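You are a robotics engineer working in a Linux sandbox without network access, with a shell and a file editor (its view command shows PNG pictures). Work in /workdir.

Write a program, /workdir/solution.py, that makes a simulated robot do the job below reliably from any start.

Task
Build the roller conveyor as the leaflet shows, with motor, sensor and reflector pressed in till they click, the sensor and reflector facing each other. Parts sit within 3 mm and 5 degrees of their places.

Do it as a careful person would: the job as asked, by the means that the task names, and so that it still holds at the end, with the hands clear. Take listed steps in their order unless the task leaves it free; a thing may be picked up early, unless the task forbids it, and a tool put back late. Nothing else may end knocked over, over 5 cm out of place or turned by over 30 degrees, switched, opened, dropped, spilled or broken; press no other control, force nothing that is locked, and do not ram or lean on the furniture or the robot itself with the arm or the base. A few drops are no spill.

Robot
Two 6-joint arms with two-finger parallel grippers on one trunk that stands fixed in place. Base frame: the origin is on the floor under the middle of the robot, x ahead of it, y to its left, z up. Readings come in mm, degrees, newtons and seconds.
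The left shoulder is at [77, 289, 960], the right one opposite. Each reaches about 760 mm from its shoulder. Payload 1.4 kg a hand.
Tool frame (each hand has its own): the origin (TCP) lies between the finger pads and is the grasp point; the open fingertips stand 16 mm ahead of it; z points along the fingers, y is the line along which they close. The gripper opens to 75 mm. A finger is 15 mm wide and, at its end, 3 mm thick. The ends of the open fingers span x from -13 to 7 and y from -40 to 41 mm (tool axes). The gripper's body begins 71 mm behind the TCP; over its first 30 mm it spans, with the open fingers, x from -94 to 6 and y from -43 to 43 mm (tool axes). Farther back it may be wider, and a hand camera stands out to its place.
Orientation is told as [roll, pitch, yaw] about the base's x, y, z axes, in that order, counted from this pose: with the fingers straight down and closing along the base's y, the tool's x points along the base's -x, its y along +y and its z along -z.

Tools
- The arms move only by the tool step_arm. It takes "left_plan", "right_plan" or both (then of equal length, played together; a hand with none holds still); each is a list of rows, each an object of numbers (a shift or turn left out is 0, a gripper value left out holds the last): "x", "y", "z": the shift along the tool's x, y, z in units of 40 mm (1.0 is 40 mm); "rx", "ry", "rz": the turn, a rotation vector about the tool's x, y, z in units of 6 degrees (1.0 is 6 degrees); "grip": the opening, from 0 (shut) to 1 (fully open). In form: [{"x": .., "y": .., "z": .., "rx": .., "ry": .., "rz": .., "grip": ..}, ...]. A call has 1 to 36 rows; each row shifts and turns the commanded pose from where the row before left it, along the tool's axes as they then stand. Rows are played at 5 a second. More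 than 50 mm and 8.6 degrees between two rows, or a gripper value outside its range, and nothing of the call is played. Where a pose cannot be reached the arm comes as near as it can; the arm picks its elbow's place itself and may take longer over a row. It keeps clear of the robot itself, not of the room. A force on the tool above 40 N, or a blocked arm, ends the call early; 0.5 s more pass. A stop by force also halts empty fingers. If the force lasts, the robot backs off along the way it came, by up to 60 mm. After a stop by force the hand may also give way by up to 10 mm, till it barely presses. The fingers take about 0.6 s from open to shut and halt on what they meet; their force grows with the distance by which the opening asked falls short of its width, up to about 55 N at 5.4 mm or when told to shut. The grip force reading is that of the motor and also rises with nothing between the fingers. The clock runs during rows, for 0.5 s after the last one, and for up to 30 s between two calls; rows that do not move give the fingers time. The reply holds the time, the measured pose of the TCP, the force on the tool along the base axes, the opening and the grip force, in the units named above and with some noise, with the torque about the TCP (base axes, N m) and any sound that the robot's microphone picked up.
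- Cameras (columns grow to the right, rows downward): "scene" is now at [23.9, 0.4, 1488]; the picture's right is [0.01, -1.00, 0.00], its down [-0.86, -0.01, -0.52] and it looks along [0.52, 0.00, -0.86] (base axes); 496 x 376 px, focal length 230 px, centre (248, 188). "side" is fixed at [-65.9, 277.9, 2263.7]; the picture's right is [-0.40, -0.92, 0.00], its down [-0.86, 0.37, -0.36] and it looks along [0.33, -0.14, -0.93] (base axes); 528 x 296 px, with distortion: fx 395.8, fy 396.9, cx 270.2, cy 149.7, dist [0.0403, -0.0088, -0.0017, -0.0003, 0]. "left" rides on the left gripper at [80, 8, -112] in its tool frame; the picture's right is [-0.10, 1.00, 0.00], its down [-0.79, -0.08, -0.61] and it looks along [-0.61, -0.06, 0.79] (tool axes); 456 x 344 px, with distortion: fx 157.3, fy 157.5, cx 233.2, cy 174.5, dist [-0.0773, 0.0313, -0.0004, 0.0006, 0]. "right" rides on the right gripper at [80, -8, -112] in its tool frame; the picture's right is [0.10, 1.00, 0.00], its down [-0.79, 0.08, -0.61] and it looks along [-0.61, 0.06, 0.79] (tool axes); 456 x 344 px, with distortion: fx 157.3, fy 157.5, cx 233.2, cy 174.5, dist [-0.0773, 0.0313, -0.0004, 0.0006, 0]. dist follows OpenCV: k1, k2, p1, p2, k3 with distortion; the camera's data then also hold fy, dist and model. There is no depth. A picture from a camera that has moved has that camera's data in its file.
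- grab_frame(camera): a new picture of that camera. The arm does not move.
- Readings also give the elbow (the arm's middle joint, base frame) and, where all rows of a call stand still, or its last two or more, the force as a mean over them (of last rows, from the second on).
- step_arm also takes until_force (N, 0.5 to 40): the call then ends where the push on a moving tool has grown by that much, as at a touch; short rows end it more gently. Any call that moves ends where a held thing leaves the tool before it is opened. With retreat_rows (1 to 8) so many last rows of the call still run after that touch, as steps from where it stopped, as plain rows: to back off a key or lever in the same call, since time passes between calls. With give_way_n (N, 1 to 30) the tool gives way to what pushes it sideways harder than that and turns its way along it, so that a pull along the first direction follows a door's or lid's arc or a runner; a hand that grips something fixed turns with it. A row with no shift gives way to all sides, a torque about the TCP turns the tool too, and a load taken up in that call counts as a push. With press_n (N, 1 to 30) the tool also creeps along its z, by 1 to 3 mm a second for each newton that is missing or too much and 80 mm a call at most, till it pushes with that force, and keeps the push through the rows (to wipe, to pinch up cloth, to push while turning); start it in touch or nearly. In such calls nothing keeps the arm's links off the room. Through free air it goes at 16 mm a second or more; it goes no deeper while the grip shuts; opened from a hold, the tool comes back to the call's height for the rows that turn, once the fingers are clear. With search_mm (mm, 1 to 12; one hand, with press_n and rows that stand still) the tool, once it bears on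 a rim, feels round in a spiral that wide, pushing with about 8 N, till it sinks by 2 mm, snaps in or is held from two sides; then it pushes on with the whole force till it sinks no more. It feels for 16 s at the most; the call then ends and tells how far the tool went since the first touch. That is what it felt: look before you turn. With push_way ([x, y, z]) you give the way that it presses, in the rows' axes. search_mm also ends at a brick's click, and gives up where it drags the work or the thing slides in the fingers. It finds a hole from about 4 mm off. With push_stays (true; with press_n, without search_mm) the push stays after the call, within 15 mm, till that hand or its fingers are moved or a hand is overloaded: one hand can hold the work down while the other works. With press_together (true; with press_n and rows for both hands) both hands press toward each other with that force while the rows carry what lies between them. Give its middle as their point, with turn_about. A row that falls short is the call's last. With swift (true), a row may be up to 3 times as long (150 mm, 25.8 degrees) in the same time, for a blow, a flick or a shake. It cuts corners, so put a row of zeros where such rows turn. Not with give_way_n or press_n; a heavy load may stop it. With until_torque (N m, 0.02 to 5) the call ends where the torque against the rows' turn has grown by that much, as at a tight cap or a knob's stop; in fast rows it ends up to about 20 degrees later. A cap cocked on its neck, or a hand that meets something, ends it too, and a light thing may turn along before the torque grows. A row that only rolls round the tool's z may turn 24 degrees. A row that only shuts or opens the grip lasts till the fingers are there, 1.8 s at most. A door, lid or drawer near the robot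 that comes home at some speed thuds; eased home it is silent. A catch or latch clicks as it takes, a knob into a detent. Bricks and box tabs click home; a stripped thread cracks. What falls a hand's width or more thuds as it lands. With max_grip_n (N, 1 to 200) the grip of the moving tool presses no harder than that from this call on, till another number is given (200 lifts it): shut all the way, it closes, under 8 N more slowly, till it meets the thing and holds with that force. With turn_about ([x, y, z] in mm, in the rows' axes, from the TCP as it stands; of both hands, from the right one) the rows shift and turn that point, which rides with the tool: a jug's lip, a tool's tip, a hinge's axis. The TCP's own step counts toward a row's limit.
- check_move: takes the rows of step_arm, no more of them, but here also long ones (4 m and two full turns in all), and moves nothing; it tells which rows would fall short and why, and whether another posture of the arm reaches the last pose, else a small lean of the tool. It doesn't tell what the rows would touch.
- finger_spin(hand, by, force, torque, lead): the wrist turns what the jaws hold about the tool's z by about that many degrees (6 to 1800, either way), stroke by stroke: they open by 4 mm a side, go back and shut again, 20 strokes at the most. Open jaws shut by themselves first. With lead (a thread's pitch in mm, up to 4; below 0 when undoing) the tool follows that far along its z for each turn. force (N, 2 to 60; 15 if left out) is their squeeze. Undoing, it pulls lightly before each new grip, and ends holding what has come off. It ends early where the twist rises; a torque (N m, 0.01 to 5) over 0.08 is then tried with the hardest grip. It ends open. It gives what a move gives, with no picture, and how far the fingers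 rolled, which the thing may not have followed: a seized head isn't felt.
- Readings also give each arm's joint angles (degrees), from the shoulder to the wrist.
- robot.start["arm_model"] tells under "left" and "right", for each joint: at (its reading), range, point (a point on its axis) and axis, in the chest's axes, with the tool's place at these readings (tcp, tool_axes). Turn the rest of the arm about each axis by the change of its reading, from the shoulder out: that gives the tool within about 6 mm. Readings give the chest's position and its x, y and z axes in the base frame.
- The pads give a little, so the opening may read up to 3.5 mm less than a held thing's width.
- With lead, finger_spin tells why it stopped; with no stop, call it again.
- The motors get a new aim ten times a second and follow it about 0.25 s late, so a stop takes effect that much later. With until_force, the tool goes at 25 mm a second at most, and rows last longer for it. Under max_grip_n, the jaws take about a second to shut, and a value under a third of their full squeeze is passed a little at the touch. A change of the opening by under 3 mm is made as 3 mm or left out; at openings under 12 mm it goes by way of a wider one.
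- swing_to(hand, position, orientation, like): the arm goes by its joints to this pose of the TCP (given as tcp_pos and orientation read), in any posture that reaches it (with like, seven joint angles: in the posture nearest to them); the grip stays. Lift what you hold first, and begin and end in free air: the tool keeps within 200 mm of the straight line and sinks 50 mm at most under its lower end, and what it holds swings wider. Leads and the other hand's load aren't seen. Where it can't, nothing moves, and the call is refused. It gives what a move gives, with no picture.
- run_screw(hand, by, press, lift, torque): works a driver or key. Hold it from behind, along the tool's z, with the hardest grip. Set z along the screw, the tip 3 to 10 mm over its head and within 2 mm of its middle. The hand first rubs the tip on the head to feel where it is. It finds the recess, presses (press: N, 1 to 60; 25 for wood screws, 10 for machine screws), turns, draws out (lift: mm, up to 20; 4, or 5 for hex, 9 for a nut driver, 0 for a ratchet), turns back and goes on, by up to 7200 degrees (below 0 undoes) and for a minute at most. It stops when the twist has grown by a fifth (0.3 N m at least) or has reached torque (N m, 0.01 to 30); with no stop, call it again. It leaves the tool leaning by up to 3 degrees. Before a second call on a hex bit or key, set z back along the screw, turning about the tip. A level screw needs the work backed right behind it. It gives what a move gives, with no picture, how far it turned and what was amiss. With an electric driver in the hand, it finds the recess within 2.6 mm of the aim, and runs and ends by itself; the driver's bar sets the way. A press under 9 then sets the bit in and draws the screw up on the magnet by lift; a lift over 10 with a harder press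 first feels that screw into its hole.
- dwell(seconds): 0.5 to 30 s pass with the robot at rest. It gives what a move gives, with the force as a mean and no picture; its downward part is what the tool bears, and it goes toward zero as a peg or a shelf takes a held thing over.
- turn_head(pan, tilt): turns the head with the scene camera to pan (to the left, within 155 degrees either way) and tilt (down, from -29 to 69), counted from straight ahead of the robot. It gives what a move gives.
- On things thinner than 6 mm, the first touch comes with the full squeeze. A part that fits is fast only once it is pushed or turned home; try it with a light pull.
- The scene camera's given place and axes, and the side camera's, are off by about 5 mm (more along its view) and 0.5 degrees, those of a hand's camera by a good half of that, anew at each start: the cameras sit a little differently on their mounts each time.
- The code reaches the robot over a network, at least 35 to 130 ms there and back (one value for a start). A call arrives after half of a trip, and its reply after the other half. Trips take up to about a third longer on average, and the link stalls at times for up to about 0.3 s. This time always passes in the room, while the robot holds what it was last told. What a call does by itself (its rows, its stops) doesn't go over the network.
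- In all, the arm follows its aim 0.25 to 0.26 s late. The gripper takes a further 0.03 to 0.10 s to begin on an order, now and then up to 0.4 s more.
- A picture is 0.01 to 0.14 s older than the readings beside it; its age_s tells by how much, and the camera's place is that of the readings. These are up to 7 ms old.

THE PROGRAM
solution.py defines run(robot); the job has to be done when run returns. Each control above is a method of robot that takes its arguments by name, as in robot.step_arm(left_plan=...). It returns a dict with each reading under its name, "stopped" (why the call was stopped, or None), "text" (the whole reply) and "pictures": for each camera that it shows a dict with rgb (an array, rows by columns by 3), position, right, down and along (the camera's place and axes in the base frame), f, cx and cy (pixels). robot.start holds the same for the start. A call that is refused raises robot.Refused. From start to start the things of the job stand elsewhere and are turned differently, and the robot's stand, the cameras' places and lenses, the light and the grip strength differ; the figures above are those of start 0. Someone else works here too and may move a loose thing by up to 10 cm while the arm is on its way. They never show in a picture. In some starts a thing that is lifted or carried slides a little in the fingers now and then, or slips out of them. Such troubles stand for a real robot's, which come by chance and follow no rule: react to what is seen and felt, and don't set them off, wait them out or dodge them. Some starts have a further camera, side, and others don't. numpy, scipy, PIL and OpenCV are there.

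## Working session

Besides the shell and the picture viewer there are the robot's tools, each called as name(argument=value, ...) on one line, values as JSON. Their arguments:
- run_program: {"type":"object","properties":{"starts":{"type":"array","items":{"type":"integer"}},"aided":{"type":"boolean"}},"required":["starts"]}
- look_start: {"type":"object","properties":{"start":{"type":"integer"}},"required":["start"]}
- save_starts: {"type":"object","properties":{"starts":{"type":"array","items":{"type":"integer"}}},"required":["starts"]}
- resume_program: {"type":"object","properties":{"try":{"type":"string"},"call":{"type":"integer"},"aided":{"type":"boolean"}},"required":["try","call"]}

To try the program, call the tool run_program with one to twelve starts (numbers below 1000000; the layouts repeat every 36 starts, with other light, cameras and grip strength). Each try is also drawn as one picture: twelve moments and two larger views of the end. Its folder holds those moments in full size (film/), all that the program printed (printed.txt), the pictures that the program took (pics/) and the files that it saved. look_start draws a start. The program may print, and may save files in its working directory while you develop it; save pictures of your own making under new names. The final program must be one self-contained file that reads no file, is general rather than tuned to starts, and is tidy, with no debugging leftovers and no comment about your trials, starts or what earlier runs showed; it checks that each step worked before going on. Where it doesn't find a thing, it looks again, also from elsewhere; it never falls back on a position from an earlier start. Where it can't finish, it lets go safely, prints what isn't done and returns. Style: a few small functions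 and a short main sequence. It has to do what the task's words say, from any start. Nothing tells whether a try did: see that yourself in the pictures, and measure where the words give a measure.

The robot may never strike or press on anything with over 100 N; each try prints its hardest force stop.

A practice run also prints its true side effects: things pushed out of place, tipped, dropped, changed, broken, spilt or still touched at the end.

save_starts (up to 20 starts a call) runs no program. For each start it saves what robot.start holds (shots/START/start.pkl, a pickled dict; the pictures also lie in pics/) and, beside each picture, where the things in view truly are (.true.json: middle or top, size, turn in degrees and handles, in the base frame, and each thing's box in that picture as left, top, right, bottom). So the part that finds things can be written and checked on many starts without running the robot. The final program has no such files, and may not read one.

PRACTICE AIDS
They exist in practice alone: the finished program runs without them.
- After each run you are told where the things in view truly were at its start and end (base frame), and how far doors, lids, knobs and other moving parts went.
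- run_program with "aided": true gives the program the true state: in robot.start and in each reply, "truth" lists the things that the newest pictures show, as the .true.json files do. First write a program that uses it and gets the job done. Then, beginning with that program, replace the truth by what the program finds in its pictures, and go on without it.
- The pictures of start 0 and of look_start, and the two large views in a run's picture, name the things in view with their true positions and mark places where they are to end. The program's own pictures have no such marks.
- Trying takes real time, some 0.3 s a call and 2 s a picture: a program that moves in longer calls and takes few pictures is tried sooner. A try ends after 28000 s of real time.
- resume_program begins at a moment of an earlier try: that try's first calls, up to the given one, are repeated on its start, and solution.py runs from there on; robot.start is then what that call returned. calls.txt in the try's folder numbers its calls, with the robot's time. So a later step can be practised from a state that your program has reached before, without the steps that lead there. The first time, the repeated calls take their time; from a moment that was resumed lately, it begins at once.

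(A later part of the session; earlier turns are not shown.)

View /workdir/runs/023_start3/film.png

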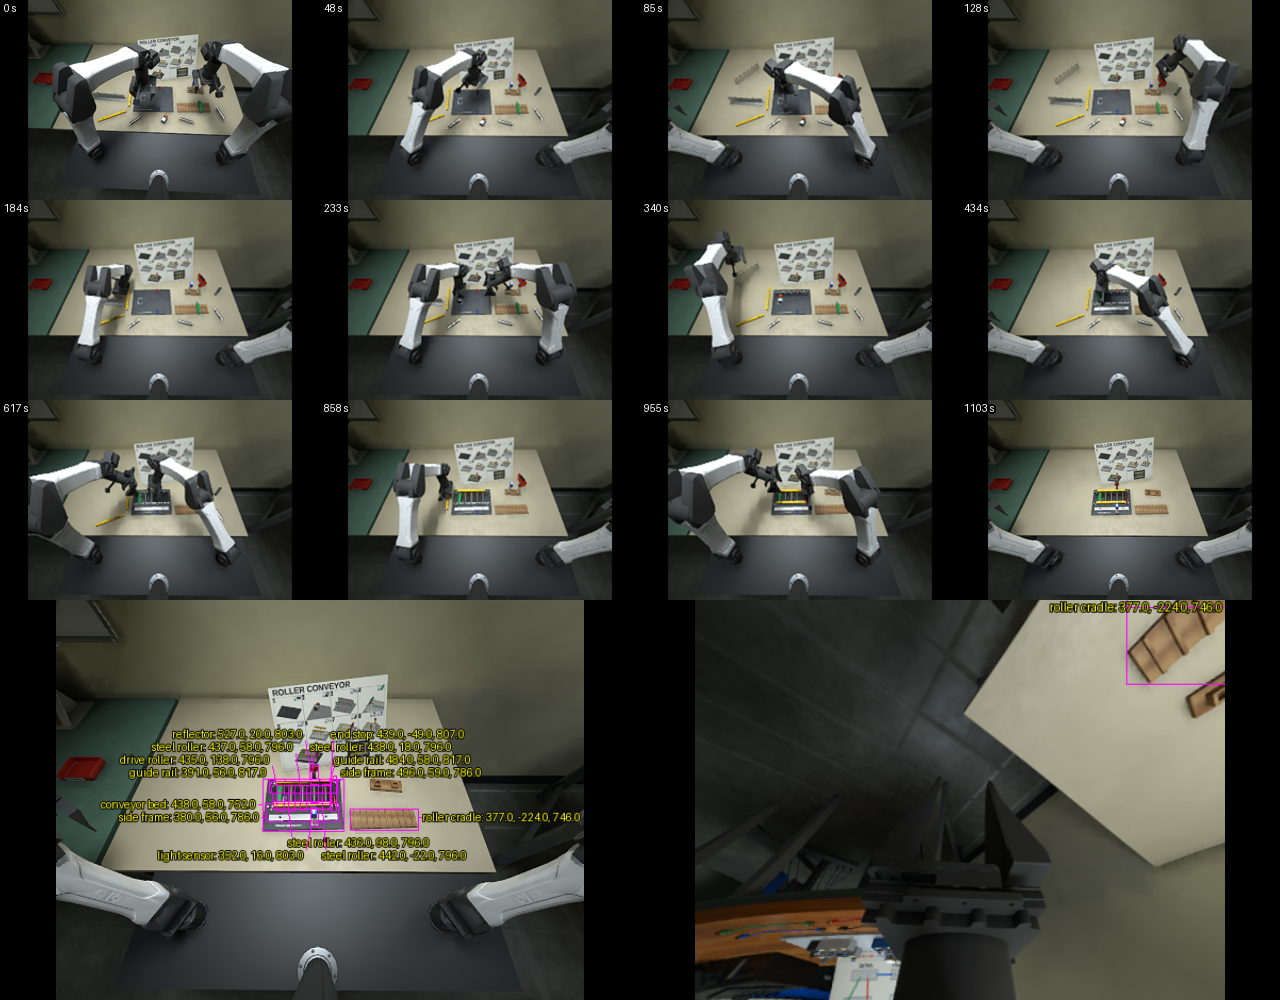

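```bash
cd /workdir; wc -l src/*.py dev/*.py; ls runs | tail -30
```

```text
    68 src/p1_base.py
   166 src/p2_arm.py
   245 src/p3_shapes.py
   154 src/p4_plan.py
   141 src/p5_vision.py
   282 src/p6_hand.py
   206 src/p7_find.py
   133 src/p8_cell.py
   376 src/p9_work.py
    14 dev/aid.py
    26 dev/ba.py
    22 dev/bl.py
     7 dev/bl2.py
    34 dev/bl3.py
     4 dev/build.py
    14 dev/c1.py
    23 dev/c2.py
    18 dev/c3.py
    12 dev/c4.py
     9 dev/c5.py
    23 dev/c6.py
    18 dev/c7.py
    30 dev/c8.py
    15 dev/c9.py
     9 dev/close.py
  1775 dev/core.py
    24 dev/d1.py
    16 dev/d2.py
    17 dev/d3.py
    16 dev/d4.py
     9 dev/d5.py
    16 dev/d6.py
     9 dev/d7.py
    21 dev/d8.py
    28 dev/data.py
    21 dev/dr.py
    15 dev/draw.py
    13 dev/e1.py
    20 dev/e2.py
     7 dev/ed.py
    13 dev/f1.py
    42 dev/f2.py
  1740 dev/final.py
    73 dev/harness.py
    15 dev/k1.py
    35 dev/kin.py
    21 dev/lay.py
    15 dev/lg.py
    20 dev/m0.py
    42 dev/m1.py
     6 dev/m2.py
     6 dev/m3.py
    31 dev/m4.py
    24 dev/m5.py
    13 dev/m6.py
    14 dev/n1.py
     9 dev/n2.py
    10 dev/o1.py
    35 dev/pl1.py
    15 dev/pl2.py
    13 dev/plot.py
     8 dev/rec.py
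    29 dev/run_survey.py
    13 dev/s1.py
    11 dev/s2.py
    11 dev/s3.py
    21 dev/s4.py
    14 dev/s5.py
    14 dev/s6.py
    11 dev/s7.py
    16 dev/sheet.py
    17 dev/sm.py
     9 dev/st1.py
     3 dev/stub.py
    28 dev/t1.py
    24 dev/t2.py
    39 dev/t3.py
    23 dev/t4.py
    33 dev/t5.py
    10 dev/tr.py
    37 dev/tv.py
     8 dev/up.py
     6 dev/v1.py
     7 dev/v2.py
    11 dev/v3.py
    15 dev/v4.py
   145 dev/vis.py
    10 dev/z.py
  6821 total
015_start27
015_start31
015_start32
015_start35
015_start7
016_start0
016_start9
017_start0
017_start14
017_start24
018_start14
019_start0
019_start14
019_start24
020_start0
021_start0
021_start14
021_start24
022_start0
022_start14
022_start24
022_start3
022_start5
022_start7
023_start0
023_start1
023_start14
023_start2
023_start3
023_start7
```

```bash
cd /workdir; cat src/p1_base.py src/p2_arm.py src/p3_shapes.py
```

```text
"""Build the roller conveyor of the leaflet with two arms and their hand cameras."""
import contextlib
import copy
import itertools
import re
from collections import namedtuple

import cv2
import numpy as np
from numpy.linalg import inv, norm

cv2.setNumThreads(1)

TABLE = 740.0
DOWN = np.diag([-1.0, 1.0, -1.0, 1.0])     # tool axes with the fingers straight down


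class Trouble(Exception):
    """A step did not work."""


# ---------------------------------------------------------------- poses (4 x 4, mm and degrees)

def shift(x=0.0, y=0.0, z=0.0):
    x, y, z = np.broadcast_arrays(x, y, z)
    T = np.tile(np.eye(4), x.shape + (1, 1))
    T[..., :3, 3] = np.stack([x, y, z], -1)
    return T


def turn(axis, degrees):
    a = np.radians(degrees)
    i, j = ('xyz'.index(axis) + 1) % 3, ('xyz'.index(axis) + 2) % 3
    T = np.tile(np.eye(4), np.shape(a) + (1, 1))
    T[..., i, i] = T[..., j, j] = np.cos(a)
    T[..., j, i], T[..., i, j] = np.sin(a), -np.sin(a)
    return T


def flat(x, y, z, yaw):
    return shift(x, y, z) @ turn('z', yaw)


def twist(v):
    """The pose of a small motion: shift in mm, rotation vector in radians."""
    T = shift(*v[:3])
    T[:3, :3] = cv2.Rodrigues(np.array(v[3:], float))[0]
    return T


def untwist(T):
    return np.r_[T[:3, 3], cv2.Rodrigues(np.ascontiguousarray(T[:3, :3]))[0].ravel()]


def apply(T, points):
    return points @ np.swapaxes(T[..., :3, :3], -1, -2) + T[..., None, :3, 3]


def yaw_of(T):
    return np.degrees(np.arctan2(T[..., 1, 0], T[..., 0, 0]))


def gap(A, B):
    """How far apart two poses are, in mm and in degrees."""
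    d = untwist(inv(A) @ B)
    return norm(d[:3]), np.degrees(norm(d[3:]))


# ---------------------------------------------------------------- the arms

class Chain:
    """Kinematics of one arm. Joints count alike for both arms, from the upright reference posture."""

    REFERENCE = np.array([0, 0, 90, 90, 90, 0.0])
    USED = [0, 1, 3, 4, 5, 6]

    def __init__(self, start, side):
        model = start['arm_model'][side]
        points, axes = (np.array(model[k], float)[self.USED] for k in ('point', 'axis'))
        points += start['chest position']
        tcp = np.add(model['tcp'], start['chest position'])
        for i, angle in enumerate(self.REFERENCE - np.array(model['at'])[self.USED]):
            R = cv2.Rodrigues(axes[i] * np.radians(angle))[0]
            tcp = R @ (tcp - points[i]) + points[i]
            points[i + 1:] = (points[i + 1:] - points[i]) @ R.T + points[i]
            axes[i + 1:] = axes[i + 1:] @ R.T
        self.sign = np.sign(axes.sum(1))
        self.base = np.r_[points[0, :2], points[1, 2]]
        self.place = shift(*self.base)
        wrist = np.r_[points[3, :2], points[4, 2]]
        self.links = np.diff([self.base, points[1], points[2], points[3], wrist, tcp], axis=0) * [1, 0, 1]
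        self.low, self.high = np.sort(self.joints(np.array(model['range']).T), axis=0)

    def joints(self, reading):
        return (np.array(reading)[..., self.USED] - self.REFERENCE) * self.sign

    def frames(self, q):
        """The frames of the six joints and of the tool."""
        q = np.asarray(q, float)
        T, out = self.place, []
        for i, (axis, link) in enumerate(zip('zyyyxz', [np.zeros(3), *self.links[:4], np.zeros(3)])):
            T = T @ shift(*link) @ turn(axis, q[..., i])
            out.append(T)
        return np.stack(out + [T @ shift(*self.links[4]) @ DOWN], -3)

    def pose(self, q):
        return self.frames(q)[..., 6, :, :]

    def solve(self, T):
        """Joint angles for tool poses, NaN where the arm is too short."""
        W = inv(self.place) @ T @ DOWN @ shift(*-self.links[4])
        x, y, z = np.moveaxis(W[..., :3, 3], -1, 0)
        heading = np.arctan2(y, x)
        M = turn('z', -np.degrees(heading)) @ W
        pitch = np.arctan2(M[..., 0, 2], M[..., 2, 2])
        r = np.hypot(x, y) - self.links[0, 0] - self.links[3, 2] * np.sin(pitch)
        z = z - self.links[3, 2] * np.cos(pitch)
        a, b = norm(self.links[1]), norm(self.links[2])
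        with np.errstate(invalid='ignore'):
            bend = np.arccos((r * r + z * z - a * a - b * b) / (2 * a * b))
        shoulder = np.arctan2(r, z) - np.arctan2(b * np.sin(bend), a + b * np.cos(bend))
        elbow = bend - np.arctan2(self.links[2, 0], self.links[2, 2])
        return np.degrees(np.stack([heading, shoulder, elbow, pitch - shoulder - elbow,
                                    -np.arcsin(np.clip(M[..., 1, 2], -1, 1)),
                                    np.arctan2(M[..., 1, 0], M[..., 1, 1])], -1))

    def levers(self, q, point):
        """Rows of [motion of the point in mm, axis] for a radian of each joint."""
        F = self.frames(q)[..., :6, :, :]
        axes = np.stack([F[..., i, :3, k] for i, k in enumerate([2, 1, 1, 1, 0, 2])], -2)
        return np.concatenate([np.cross(axes, np.asarray(point)[..., None, :] - F[..., :3, 3]), axes], -1)


STIFFNESS = np.array([80, 80, 80, 10, 10, 10]) * 1000.0      # N mm per radian
PLAY = np.array([0.17, 0, 0, 0, 0, 0])                       # degrees that a motor turns either way before its link follows


def paced(path, top=8.0):
    """Joint vectors along a path, one a row, that gather speed and lose it gently."""
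    path = np.array(path)
    way = np.r_[0, np.cumsum(np.abs(np.diff(path, axis=0) * [1, 1, 1, 1.3, 1.3, 0.9]).max(1) + 1e-9)]
    steps = [0.5]
    while 2 * sum(steps) < way[-1]:
        steps.append(min(steps[-1] + 1.3, top))
    marks = np.cumsum(steps + steps[::-1] if way[-1] > 0.6 else [1])
    return list(np.array([np.interp(marks * way[-1] / marks[-1], way, joint) for joint in path.T]).T)


class Drive:
    """Moves one arm's joints, as they are read. Friction makes each joint trail its aim by a band."""

    def __init__(self, robot, side):
        self.robot, self.side = robot, side
        self.model = Chain(robot.start, side)
        self.q = self.reading = self.aim = self.model.joints(robot.start[side + '_joint angles'])
        self.read(robot.start)
        self.bias = np.zeros(6)      # the middle of the band, from the reading
        self.clicked = False

    def read(self, reply):
        roll, pitch, yaw = reply[self.side + '_orientation']
        T = shift(*reply[self.side + '_tcp_pos']) @ turn('z', yaw) @ turn('y', pitch) @ turn('x', roll) @ DOWN
        rough, fine = self.model.joints(reply[self.side + '_joint angles']), self.model.solve(T)
        self.accept(fine if np.abs(fine - rough).max() < 0.3 else rough)
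        self.width = reply[self.side + '_grip_width']

    def accept(self, reading):
        self.reading, self.q = reading, np.clip(self.q, reading - PLAY, reading + PLAY)

    @property
    def band(self):
        reach = norm(self.model.frames(self.q)[3, :2, 3] - self.model.base[:2])
        return np.array([0.47, np.interp(reach, (270, 490), (0.95, 1.5)), 0.7, 0.62, 0.6, 0.5])

    def grip(self, opening):
        self.play([self.aim] * 2, opening)

    def relax(self):
        """Stop pushing."""
        self.play(np.linspace(self.aim, self.q + self.bias, 3)[1:])

    def bend(self, force, point):
        """How far the joints' springs bend when a point that rides with the tool pushes with this force."""
        return np.degrees(self.model.levers(self.q, apply(self.model.pose(self.q), point[None])[0])[:, :3] @ force / STIFFNESS)

    def push(self, *bends):
        """Press on what the tool touches, by aiming each joint beyond its place."""
        aims = self.q + self.bias + bends + np.clip(3 * np.array(bends), -self.band, self.band)
        self.play([*np.linspace(self.aim, aims[0], 5)[1:], *aims, aims[-1]])

    def swing(self, q):
        """Go to these joints through free air; afterwards the aim is known exactly."""
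        T = self.model.pose(q) @ DOWN
        angles = np.degrees([np.arctan2(T[2, 1], T[2, 2]), -np.arcsin(T[2, 0]), np.arctan2(T[1, 0], T[0, 0])])
        self.read(self.robot.swing_to(hand=self.side, position=T[:3, 3].tolist(), orientation=angles.tolist()))
        self.aim, self.bias = q, np.zeros(6)

    def play(self, aims, opening=None):
        """Send the aim through these joint vectors, one row each or more where a step is too long."""
        rows, last = [], self.aim
        for aim in np.clip(aims, self.model.low + 1, self.model.high - 1):
            poses = self.model.pose(np.linspace(last, aim, 9))
            mm, degrees = 8 * np.max([gap(A, B) for A, B in zip(poses, poses[1:])], 0)
            count = int(max(mm / 45, degrees / 8, np.abs(aim - last).max() / 9)) + 1
            rows += list(np.linspace(last, aim, count + 1)[1:])
            last = aim
        for first in range(0, len(rows), 36):
            part = np.array([self.aim] + rows[first:first + 36])
            poses = self.model.pose(part)
            steps = [untwist(T) / np.repeat([40, np.radians(6)], 3) for T in inv(poses[:-1]) @ poses[1:]]
            plan = [dict(zip(('x', 'y', 'z', 'rx', 'ry', 'rz'), s.tolist())) for s in steps]
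            if opening is not None:
                plan[0]['grip'] = float(opening) / 75
            reply = self.robot.step_arm(**{self.side + '_plan': plan})
            self.read(reply)
            self.aim = part[-1]
            self.clicked |= bool(re.search('heard:.*(snap|click)', reply['text']))
            trace(self, part, reply)  #dbg
            if reply['stopped'] or 'out of reach' in reply['text']:
                self.aim, self.bias = self.reading, np.zeros(6)
                raise Trouble(f'the {self.side} arm was held up')

    def follow(self, path, opening=None, bend=None):
        """Lead the joints along a path, each aim ahead of its joint by the band. In free air, learn where that lies."""
        band, before, last, lead, aims = self.band, self.q, self.q, np.zeros(6), []
        for q in path:
            goes = np.abs(q - last) > [0.03, 0.04, 0.04, 0.06, 0.06, 0.08]
            lead, last = np.where(goes, np.sign(q - last) * band, lead), np.where(goes, q, last)
            aims.append(last + lead + self.bias + (0 if bend is None else bend))
        self.play(aims + aims[-1:], opening)
        if bend is None:
            ahead = self.aim - self.q
            went = ((self.q - before) * lead > 0) & (np.abs(self.q - before) > 0.1) & (np.abs(lead) >= band)
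            self.bias = np.clip(self.bias + 0.4 * went * (ahead - lead - self.bias), ahead - 1.4 * band, ahead + 1.4 * band)
# ---------------------------------------------------------------- shapes of the things

class Solid:
    """A convex polygon drawn out along an axis."""

    def __init__(self, colour, polygon, low, high, axis=2, smooth=False):
        polygon = np.array(polygon, np.float32)
        polygon = polygon if cv2.contourArea(polygon, True) > 0 else polygon[::-1]
        e = np.eye(3)[axis]
        ring = polygon @ np.eye(3)[[(axis + 1) % 3, (axis + 2) % 3]]
        A, B = ring + low * e, ring + high * e
        N = np.cross(np.roll(ring, -1, 0) - ring, e)
        N /= norm(N, axis=1)[:, None]
        self.colour, self.corners, self.axis = colour, np.r_[A, B], e
        self.planes = np.r_[np.c_[N, (N * A).sum(1)], [np.r_[e, high], np.r_[-e, -low]]]
        self.edges = []      # two ends, the normals of the two faces, whether it shows only as an outline
        for i in range(len(N)):
            self.edges += [(A[i - 1], A[i], N[i - 1], -e, False), (B[i - 1], B[i], N[i - 1], e, False),
                           (A[i], B[i], N[i - 1], N[i], smooth)]

    def holds(self, points, slack=0.0):
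        return (points @ self.planes[:, :3].T - self.planes[:, 3]).max(1) < slack

    def patches(self, step):
        """Rows of [point, normal, area] spread over the faces."""
        for plane in self.planes:
            n = plane[:3]
            u = np.roll(self.axis, 1) if abs(n @ self.axis) > 0.5 else self.axis
            axes = np.array([u, np.cross(n, u)])
            face = self.corners[np.abs(self.corners @ n - plane[3]) < 1e-3] @ axes.T
            size = np.ptp(face, axis=0)
            counts = np.ceil(size / step).astype(int)
            cells = (np.array(list(np.ndindex(*counts))) + 0.5) * size / counts + face.min(0)
            for point in cells @ axes + n * plane[3]:
                if self.holds(point[None], 1e-3)[0]:
                    yield np.r_[point, n, (size / counts).prod()]


def box(colour, x, y, z):
    """Each extent is a pair of bounds or a half width."""
    (x0, x1), (y0, y1) = [(-v, v) if np.isscalar(v) else v for v in (x, y)]
    return Solid(colour, [(x0, y0), (x1, y0), (x1, y1), (x0, y1)], *z)


def circle(a, b, radius, count):
    t = np.arange(count) * 2 * np.pi / count
    return np.c_[np.cos(t), np.sin(t)] * radius * (1 + (np.pi / count) ** 2 / 4) + (a, b)


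def rod(colour, a, b, radius, low, high, axis=2, count=8):
    return Solid(colour, circle(a, b, radius, count), low, high, axis, smooth=True)


def socket(colour, x, y, outer, wall, z):
    (x0, x1), (y0, y1) = (x - outer[0], x + outer[0]), (y - outer[1], y + outer[1])
    return ([box(colour, (x0, x1), span, z) for span in ((y0, y0 + wall), (y1 - wall, y1))]
            + [box(colour, span, (y0 + wall, y1 - wall), z) for span in ((x0, x0 + wall), (x1 - wall, x1))])


def hole(x, y, z, radius):
    """The edges round a hole in a level face."""
    points, up = np.c_[circle(x, y, radius, 10), np.full(10, z)], np.array([0, 0, 1.0])
    return [(points[i - 1], points[i], up, up, False) for i in range(10)]


class Shape:
    """Points along the edges and on the faces of some solids, to be compared with pictures."""

    def __init__(self, solids, marks=(), step=5.0):
        self.solids = solids
        self.corners = np.concatenate([s.corners for s in solids])
        self.middle = (self.corners.min(0) + self.corners.max(0)) / 2
        self.radius = norm(self.corners - self.middle, axis=1).max()
        rows = []
        for a, b, n1, n2, smooth in [e for s in solids for e in s.edges] + list(marks):
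            length = norm(b - a)
            count = max(1, round(length / step))
            rows += [np.r_[a + (b - a) * (k + 0.5) / count, (b - a) / length, n1, n2, smooth, length / count]
                     for k in range(count)]
        rows = np.array(rows)
        P, t, n1, n2 = (rows[:, i:i + 3] for i in (0, 3, 6, 9))
        bend = (n1 * n2).sum(1)[:, None]
        across = [(m * bend - n) / np.sqrt(np.maximum(1 - bend ** 2, 1e-9)) for m, n in ((n1, n2), (n2, n1))]
        first, second = self.holds(P + 0.05 * (n1 + across[0])), self.holds(P + 0.05 * (n2 + across[1]))
        ahead = self.holds(P + 0.05 * (n1 + n2))
        keep = (~first & ~second & ~ahead) | ((first ^ second) & ahead & (rows[:, 12] == 0))
        self.points, self.tangents, self.normals = P[keep], t[keep], np.stack([n1, n2])[:, keep]
        self.smooth, self.lengths, self.drawn = rows[keep, 12] > 0, rows[keep, 13], bend[keep, 0] > 0.999
        faces = [(row, s.colour) for s in solids for row in s.patches(step if step < 4 else 2 * step)]
        faces = [(row, colour) for row, colour in faces if not self.holds(row[None, :3] + 0.05 * row[3:6])[0]]
        self.patches, self.colours = np.array([f[0] for f in faces]), np.array([f[1] for f in faces])

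    def holds(self, points):
        return np.any([s.holds(points) for s in self.solids], 0)

    def hides(self, eye, points, grow=-0.08):
        """Which points the solids hide from the eye, all in the shape's frame."""
        hidden = np.zeros(len(points), bool)
        for solid in self.solids:
            N, d = solid.planes[:, :3], solid.planes[:, 3:] + grow
            here, there = N @ points.T - d, (N @ eye)[:, None] - d
            t = here / (here - there + 1e-12)
            enter = np.where(here > 0, np.where(there > 0, 2, t), 0).max(0)
            hidden |= enter < np.where((here <= 0) & (there > 0), t, 1).min(0)
        return hidden


def bed_shape():
    solids = [box('slate', 140, 105, (-7.5, 0))]
    solids += [rod('steel', x, y, 2.5, 0, 12.6) for x in (-80, 80) for y in (-61, 61)]
    solids += socket('red', 40, 88, (10.5, 10.5), 3, (0, 12.2)) + socket('blue', 40, -88, (10.5, 10.5), 3, (0, 12.2))
    return Shape(solids + socket('steel', -80, 0, (17.6, 23.7), 2.4, (0, 4.6)))


def frame_shape():
    cuts = [(-106, 2.4)] + [(x, 3.4) for x in SLOTS] + [(106, 2.4)]
    ends = [-120] + [x + s * w for x, w in cuts for s in (-1, 1)] + [120]
    teeth = [Solid('steel', [(42.7, a), (55.6, a), (58.8, a + 2), (58.8, b - 2), (55.6, b), (42.7, b)], -3, 3, axis=1)
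             for a, b in zip(ends[::2], ends[1::2])]
    pins = [rod('steel', x, 0, 2.5, 58.8, 69.7) for x in (-60, 60)]
    return Shape([box('steel', 120, 3, (0, 42.7)), box('steel', 120, (3, 26), (0, 5))] + teeth + pins,
                 hole(-80, 15, 5, 3.6) + hole(80, 15, 5, 3.6))


def roller_shape(colour):
    return Shape([rod(colour, 0, 0, 11, -40.5, 40.5, axis=0, count=16)]
                 + [rod('steel', 0, 0, 2.5, *span, axis=0) for span in ((-52, -40.5), (40.5, 52))], step=4)


def motor_shape():
    return Shape([box('black', 20, 14, (0, 30)), box('steel', 11, 14.1, (8.6, 30.1)),
                  rod('orange', 0, 21, 13, 25, 37, axis=0, count=16)], step=3)


def post_shape(*head):
    return Shape([box('steel', 7, 7, (0, 10)), box('steel', 12, 12, (10, 14)), box('steel', 7, 7, (14, 74)), *head], step=3)


def leaflet_shape():
    face = np.array([(0, 0), (265, 135), (264, 137), (-1, 2)])
    return Shape([Solid('paper', face, -210, 210, axis=1)], step=12)


def grasps(width, points, pitches, spins=(0, 180), facing=np.eye(4)):
    """Tool poses on a part, with the pads' middle at these (x, z), each with its width and its cost."""
    return [(facing @ shift(x, 0, z) @ turn('z', spin) @ turn('y', pitch) @ DOWN @ shift(z=-PAD), width,
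             extra + (min(abs(pitch), 45) / 30) ** 2)
            for x, z, extra in points for spin in spins for pitch in pitches]


def give(leans, skews=(0,), lean_cost=1.0):
    """Leans and skews of the hand which a part follows as the fingers shut, cheapest first, with their cost."""
    return sorted([(lean, skew, lean_cost * (lean / 12) ** 2 + (skew / 12) ** 2 + bool(lean or skew))
                   for lean in leans for skew in skews], key=lambda option: option[2])


def tipped(degrees, half_width):
    """A part's pose on one of its long bottom edges, from which it falls flat, and the cost of that."""
    edge = shift(y=-np.sign(degrees) * half_width)
    return edge @ turn('x', degrees) @ inv(edge), (degrees / 15) ** 2


class Kind:
    """What all things of one sort share. Parts lie along their x; posts face along it."""

    def __init__(self, name, shape, bulk, grips=(), slack=give([0]), rests=(np.eye(4),), tips=(), half_turn=False):
        self.name, self.shape, self.slack, self.rests, self.half_turn = name, shape, slack, rests, half_turn
        self.tips = [(np.eye(4), 0), *tips]
        self.twins = [np.eye(4)] + [turn('z', 180)] * (not half_turn)      # turns after which it looks much the same
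        self.marking = ()                        # the light and the dark colour that tell these apart
        self.bulk = np.array(bulk, float)        # rounded boxes: middle, half size, radius
        self.balls = np.c_[shape.points[::4], np.zeros(len(shape.points[::4]))]
        self.grips, self.widths, self.costs = [np.array(v) for v in zip(*grips)] or [None] * 3


PAD = 8.0                                        # the pads' middle lies this far ahead of the TCP
SLOTS = [-80, -40, 0, 40, 80]
PITCHES = [-50, -42, -34, -26, -18, -9, 0, 12, 24, 34]
ALL_ROUND = range(-180, 180, 9)
LEANS, SKEWS = [0, -10, 10, -20, 20, -30, 30], [0, -15, 15, -30, 30]
POST_PITCHES = [-66, -58] + PITCHES + [44]
POST_BULK = [(0, 0, 37, 7, 7, 37, 0), (0, 0, 12, 12, 12, 2, 0)]

BED = Kind('bed', bed_shape(), [(0, 0, -5, 140, 105, 5, 0), (40, 88, 6, 10.5, 10.5, 6, 0),
                                (40, -88, 6, 10.5, 10.5, 6, 0), (-80, 0, 2, 17.6, 23.7, 2.6, 0)]
           + [(x, y, 6, 0, 0, 6, 2.5) for x in (-80, 80) for y in (-61, 61)], rests=[shift(z=11.3)])
LEAFLET = Kind('leaflet', leaflet_shape(), [(100 + z / 4, 0, z + 13, 100 - z / 4, 212, 14, 0) for z in range(0, 260, 27)])
MOUNT = Kind('mount', Shape([box('black', 160, 430, (0, 70))], step=60), [(0, 0, 35, 165, 430, 38, 0)])
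CRADLE = Kind('cradle', Shape([box('wood', 115, 35, (0, 9))], step=7), [(0, 0, 6, 115, 35, 6.5, 0)], half_turn=True)
STAND = Kind('stand', Shape([box('wood', 60, 25, (0, 8))]), [(0, 0, 4, 60, 25, 4, 0), (0, 0, 9, 44, 12, 9, 0)],
             half_turn=True)
FRAME = Kind('side frame', frame_shape(),
             [(0, 0, 29.5, 120, 3, 29.5, 0), (0, 14.5, 2.5, 120, 11.5, 2.5, 0)]
             + [(x, 0, 63, 0, 0, 4.5, 2.5) for x in (-60, 60)],
             grasps(6, [(x, 40, (x / 40) ** 2) for x in (0, -20, 20, -55, 55, -95, 95)], PITCHES), give(LEANS, SKEWS))
RAIL = Kind('guide rail', Shape([box('yellow', 95, 7, (0, 16))], hole(-60, 0, 16, 3) + hole(60, 0, 16, 3)),
            [(0, 0, 8, 95, 7, 8, 0)],
            grasps(14, [(x, 11, (x / 30) ** 2) for x in (0, -30, 30, -70, 70)], PITCHES),
            give(LEANS[:5], SKEWS), half_turn=True)
ROLLER, DRIVE_ROLLER = (
    Kind(name, roller_shape(colour), [(0, 0, 0, 34, 0, 0, 11), (0, 0, 0, 50, 0, 0, 2.5)],
         grasps(22, [(x, z, (x / 15) ** 2 + (z / 3) ** 2) for x in (0, -25, 25) for z in (0, 2.5, 4.5)], PITCHES),
         give(LEANS, SKEWS + [-45, 45], 0.5), [shift(z=11)], [tipped(a, 0) for a in (-20, 20)], True)
    for name, colour in (('steel roller', 'steel'), ('drive roller', 'green')))
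STOP = Kind('end stop', Shape([box('red', 56, 1.8, (14, 59.8)), box('red', 41.4, 7, (0, 14)),
                               box('black', 30, 5.5, (42, 60))], step=4),
            [(0, 0, 37, 56, 2, 23, 0), (0, 0, 7, 41.5, 7, 7, 0), (0, 0, 51, 30, 5.5, 9, 0)],
            grasps(11, [(x, 50, (x / 15) ** 2) for x in (0, -18, 18)], PITCHES), give(LEANS, SKEWS), half_turn=True)
MOTOR = Kind('motor', motor_shape(), [(0, 0, 15, 20, 14, 15, 0), (31, 0, 21, 3, 8, 8, 4)],
             grasps(28, [(0, 20, 0)], PITCHES)
             + grasps(57, [(0, 0, 1)], ALL_ROUND, facing=flat(8.5, 0, 19, 90))
             + [g for s in (-90, 90) for g in grasps(30, [(0, 3, 0)], PITCHES, facing=shift(z=15) @ turn('x', s))],
             give(LEANS[:5], SKEWS), [np.eye(4), shift(z=31.7) @ turn('y', -5.1) @ turn('x', 180)]
             + [shift(z=14) @ turn('x', s) for s in (-90, 90)],
             [tipped(a, 14) for a in (-25, -12, 12, 25)])
SENSOR = Kind('sensor', post_shape(box('blue', 13, 10, (74, 104)), box('paper', (-9.3, 0.5), 2.9, (104, 104.2)),
                                   Solid('paper', [(0.5, -7.7), (11.4, 0), (0.5, 7.7)], 104, 104.2)),
              POST_BULK + [(1, 0, 89, 14, 10, 15, 0)],
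              grasps(20, [(0, 88, 0)], POST_PITCHES) + grasps(14, [(0, 55, 1)], POST_PITCHES[:4], (0, 90, 180, 270))
              + grasps(27, [(0.5, 92, 1)], POST_PITCHES, (90, 270)), give([0, -6, 6]))
REFLECTOR = Kind('reflector', post_shape(box('black', 5, 14, (74, 104)), box('red', (5, 7), 13, (75, 103))),
                 POST_BULK + [(1, 0, 89, 6, 14, 15, 0)],
                 grasps(28, [(0, 88, 0.5)], POST_PITCHES) + grasps(14, [(0, 55, 1)], POST_PITCHES[:4], (0, 90, 180, 270))
                 + grasps(12, [(1, 88, 0)], POST_PITCHES, (90, 270)), give([0, -6, 6]))
LEAFLET.twins, MOTOR.twins = [np.eye(4)], [shift(z=15) @ turn('x', a) @ shift(z=-15) for a in (0, 90, 180, 270)]
MOTOR.marking, SENSOR.marking, REFLECTOR.marking = ('steel', 'black'), ('paper', 'blue'), ('red', 'black')


class Thing:
    def __init__(self, kind, pose):
        self.kind, self.pose = kind, pose
        self.fitted = False
        self.votes = 0.0         # for each of its twins, from close views
        self.failed = []         # grasps that did not work on it

    @property
    def middle(self):
        return apply(self.pose, self.kind.shape.middle[None])[0]

    def spots(self, count=12):
        """Some points spread over the thing."""
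        points = self.kind.shape.points
        return apply(self.pose, points[np.linspace(0, len(points) - 1, count).astype(int)])
```

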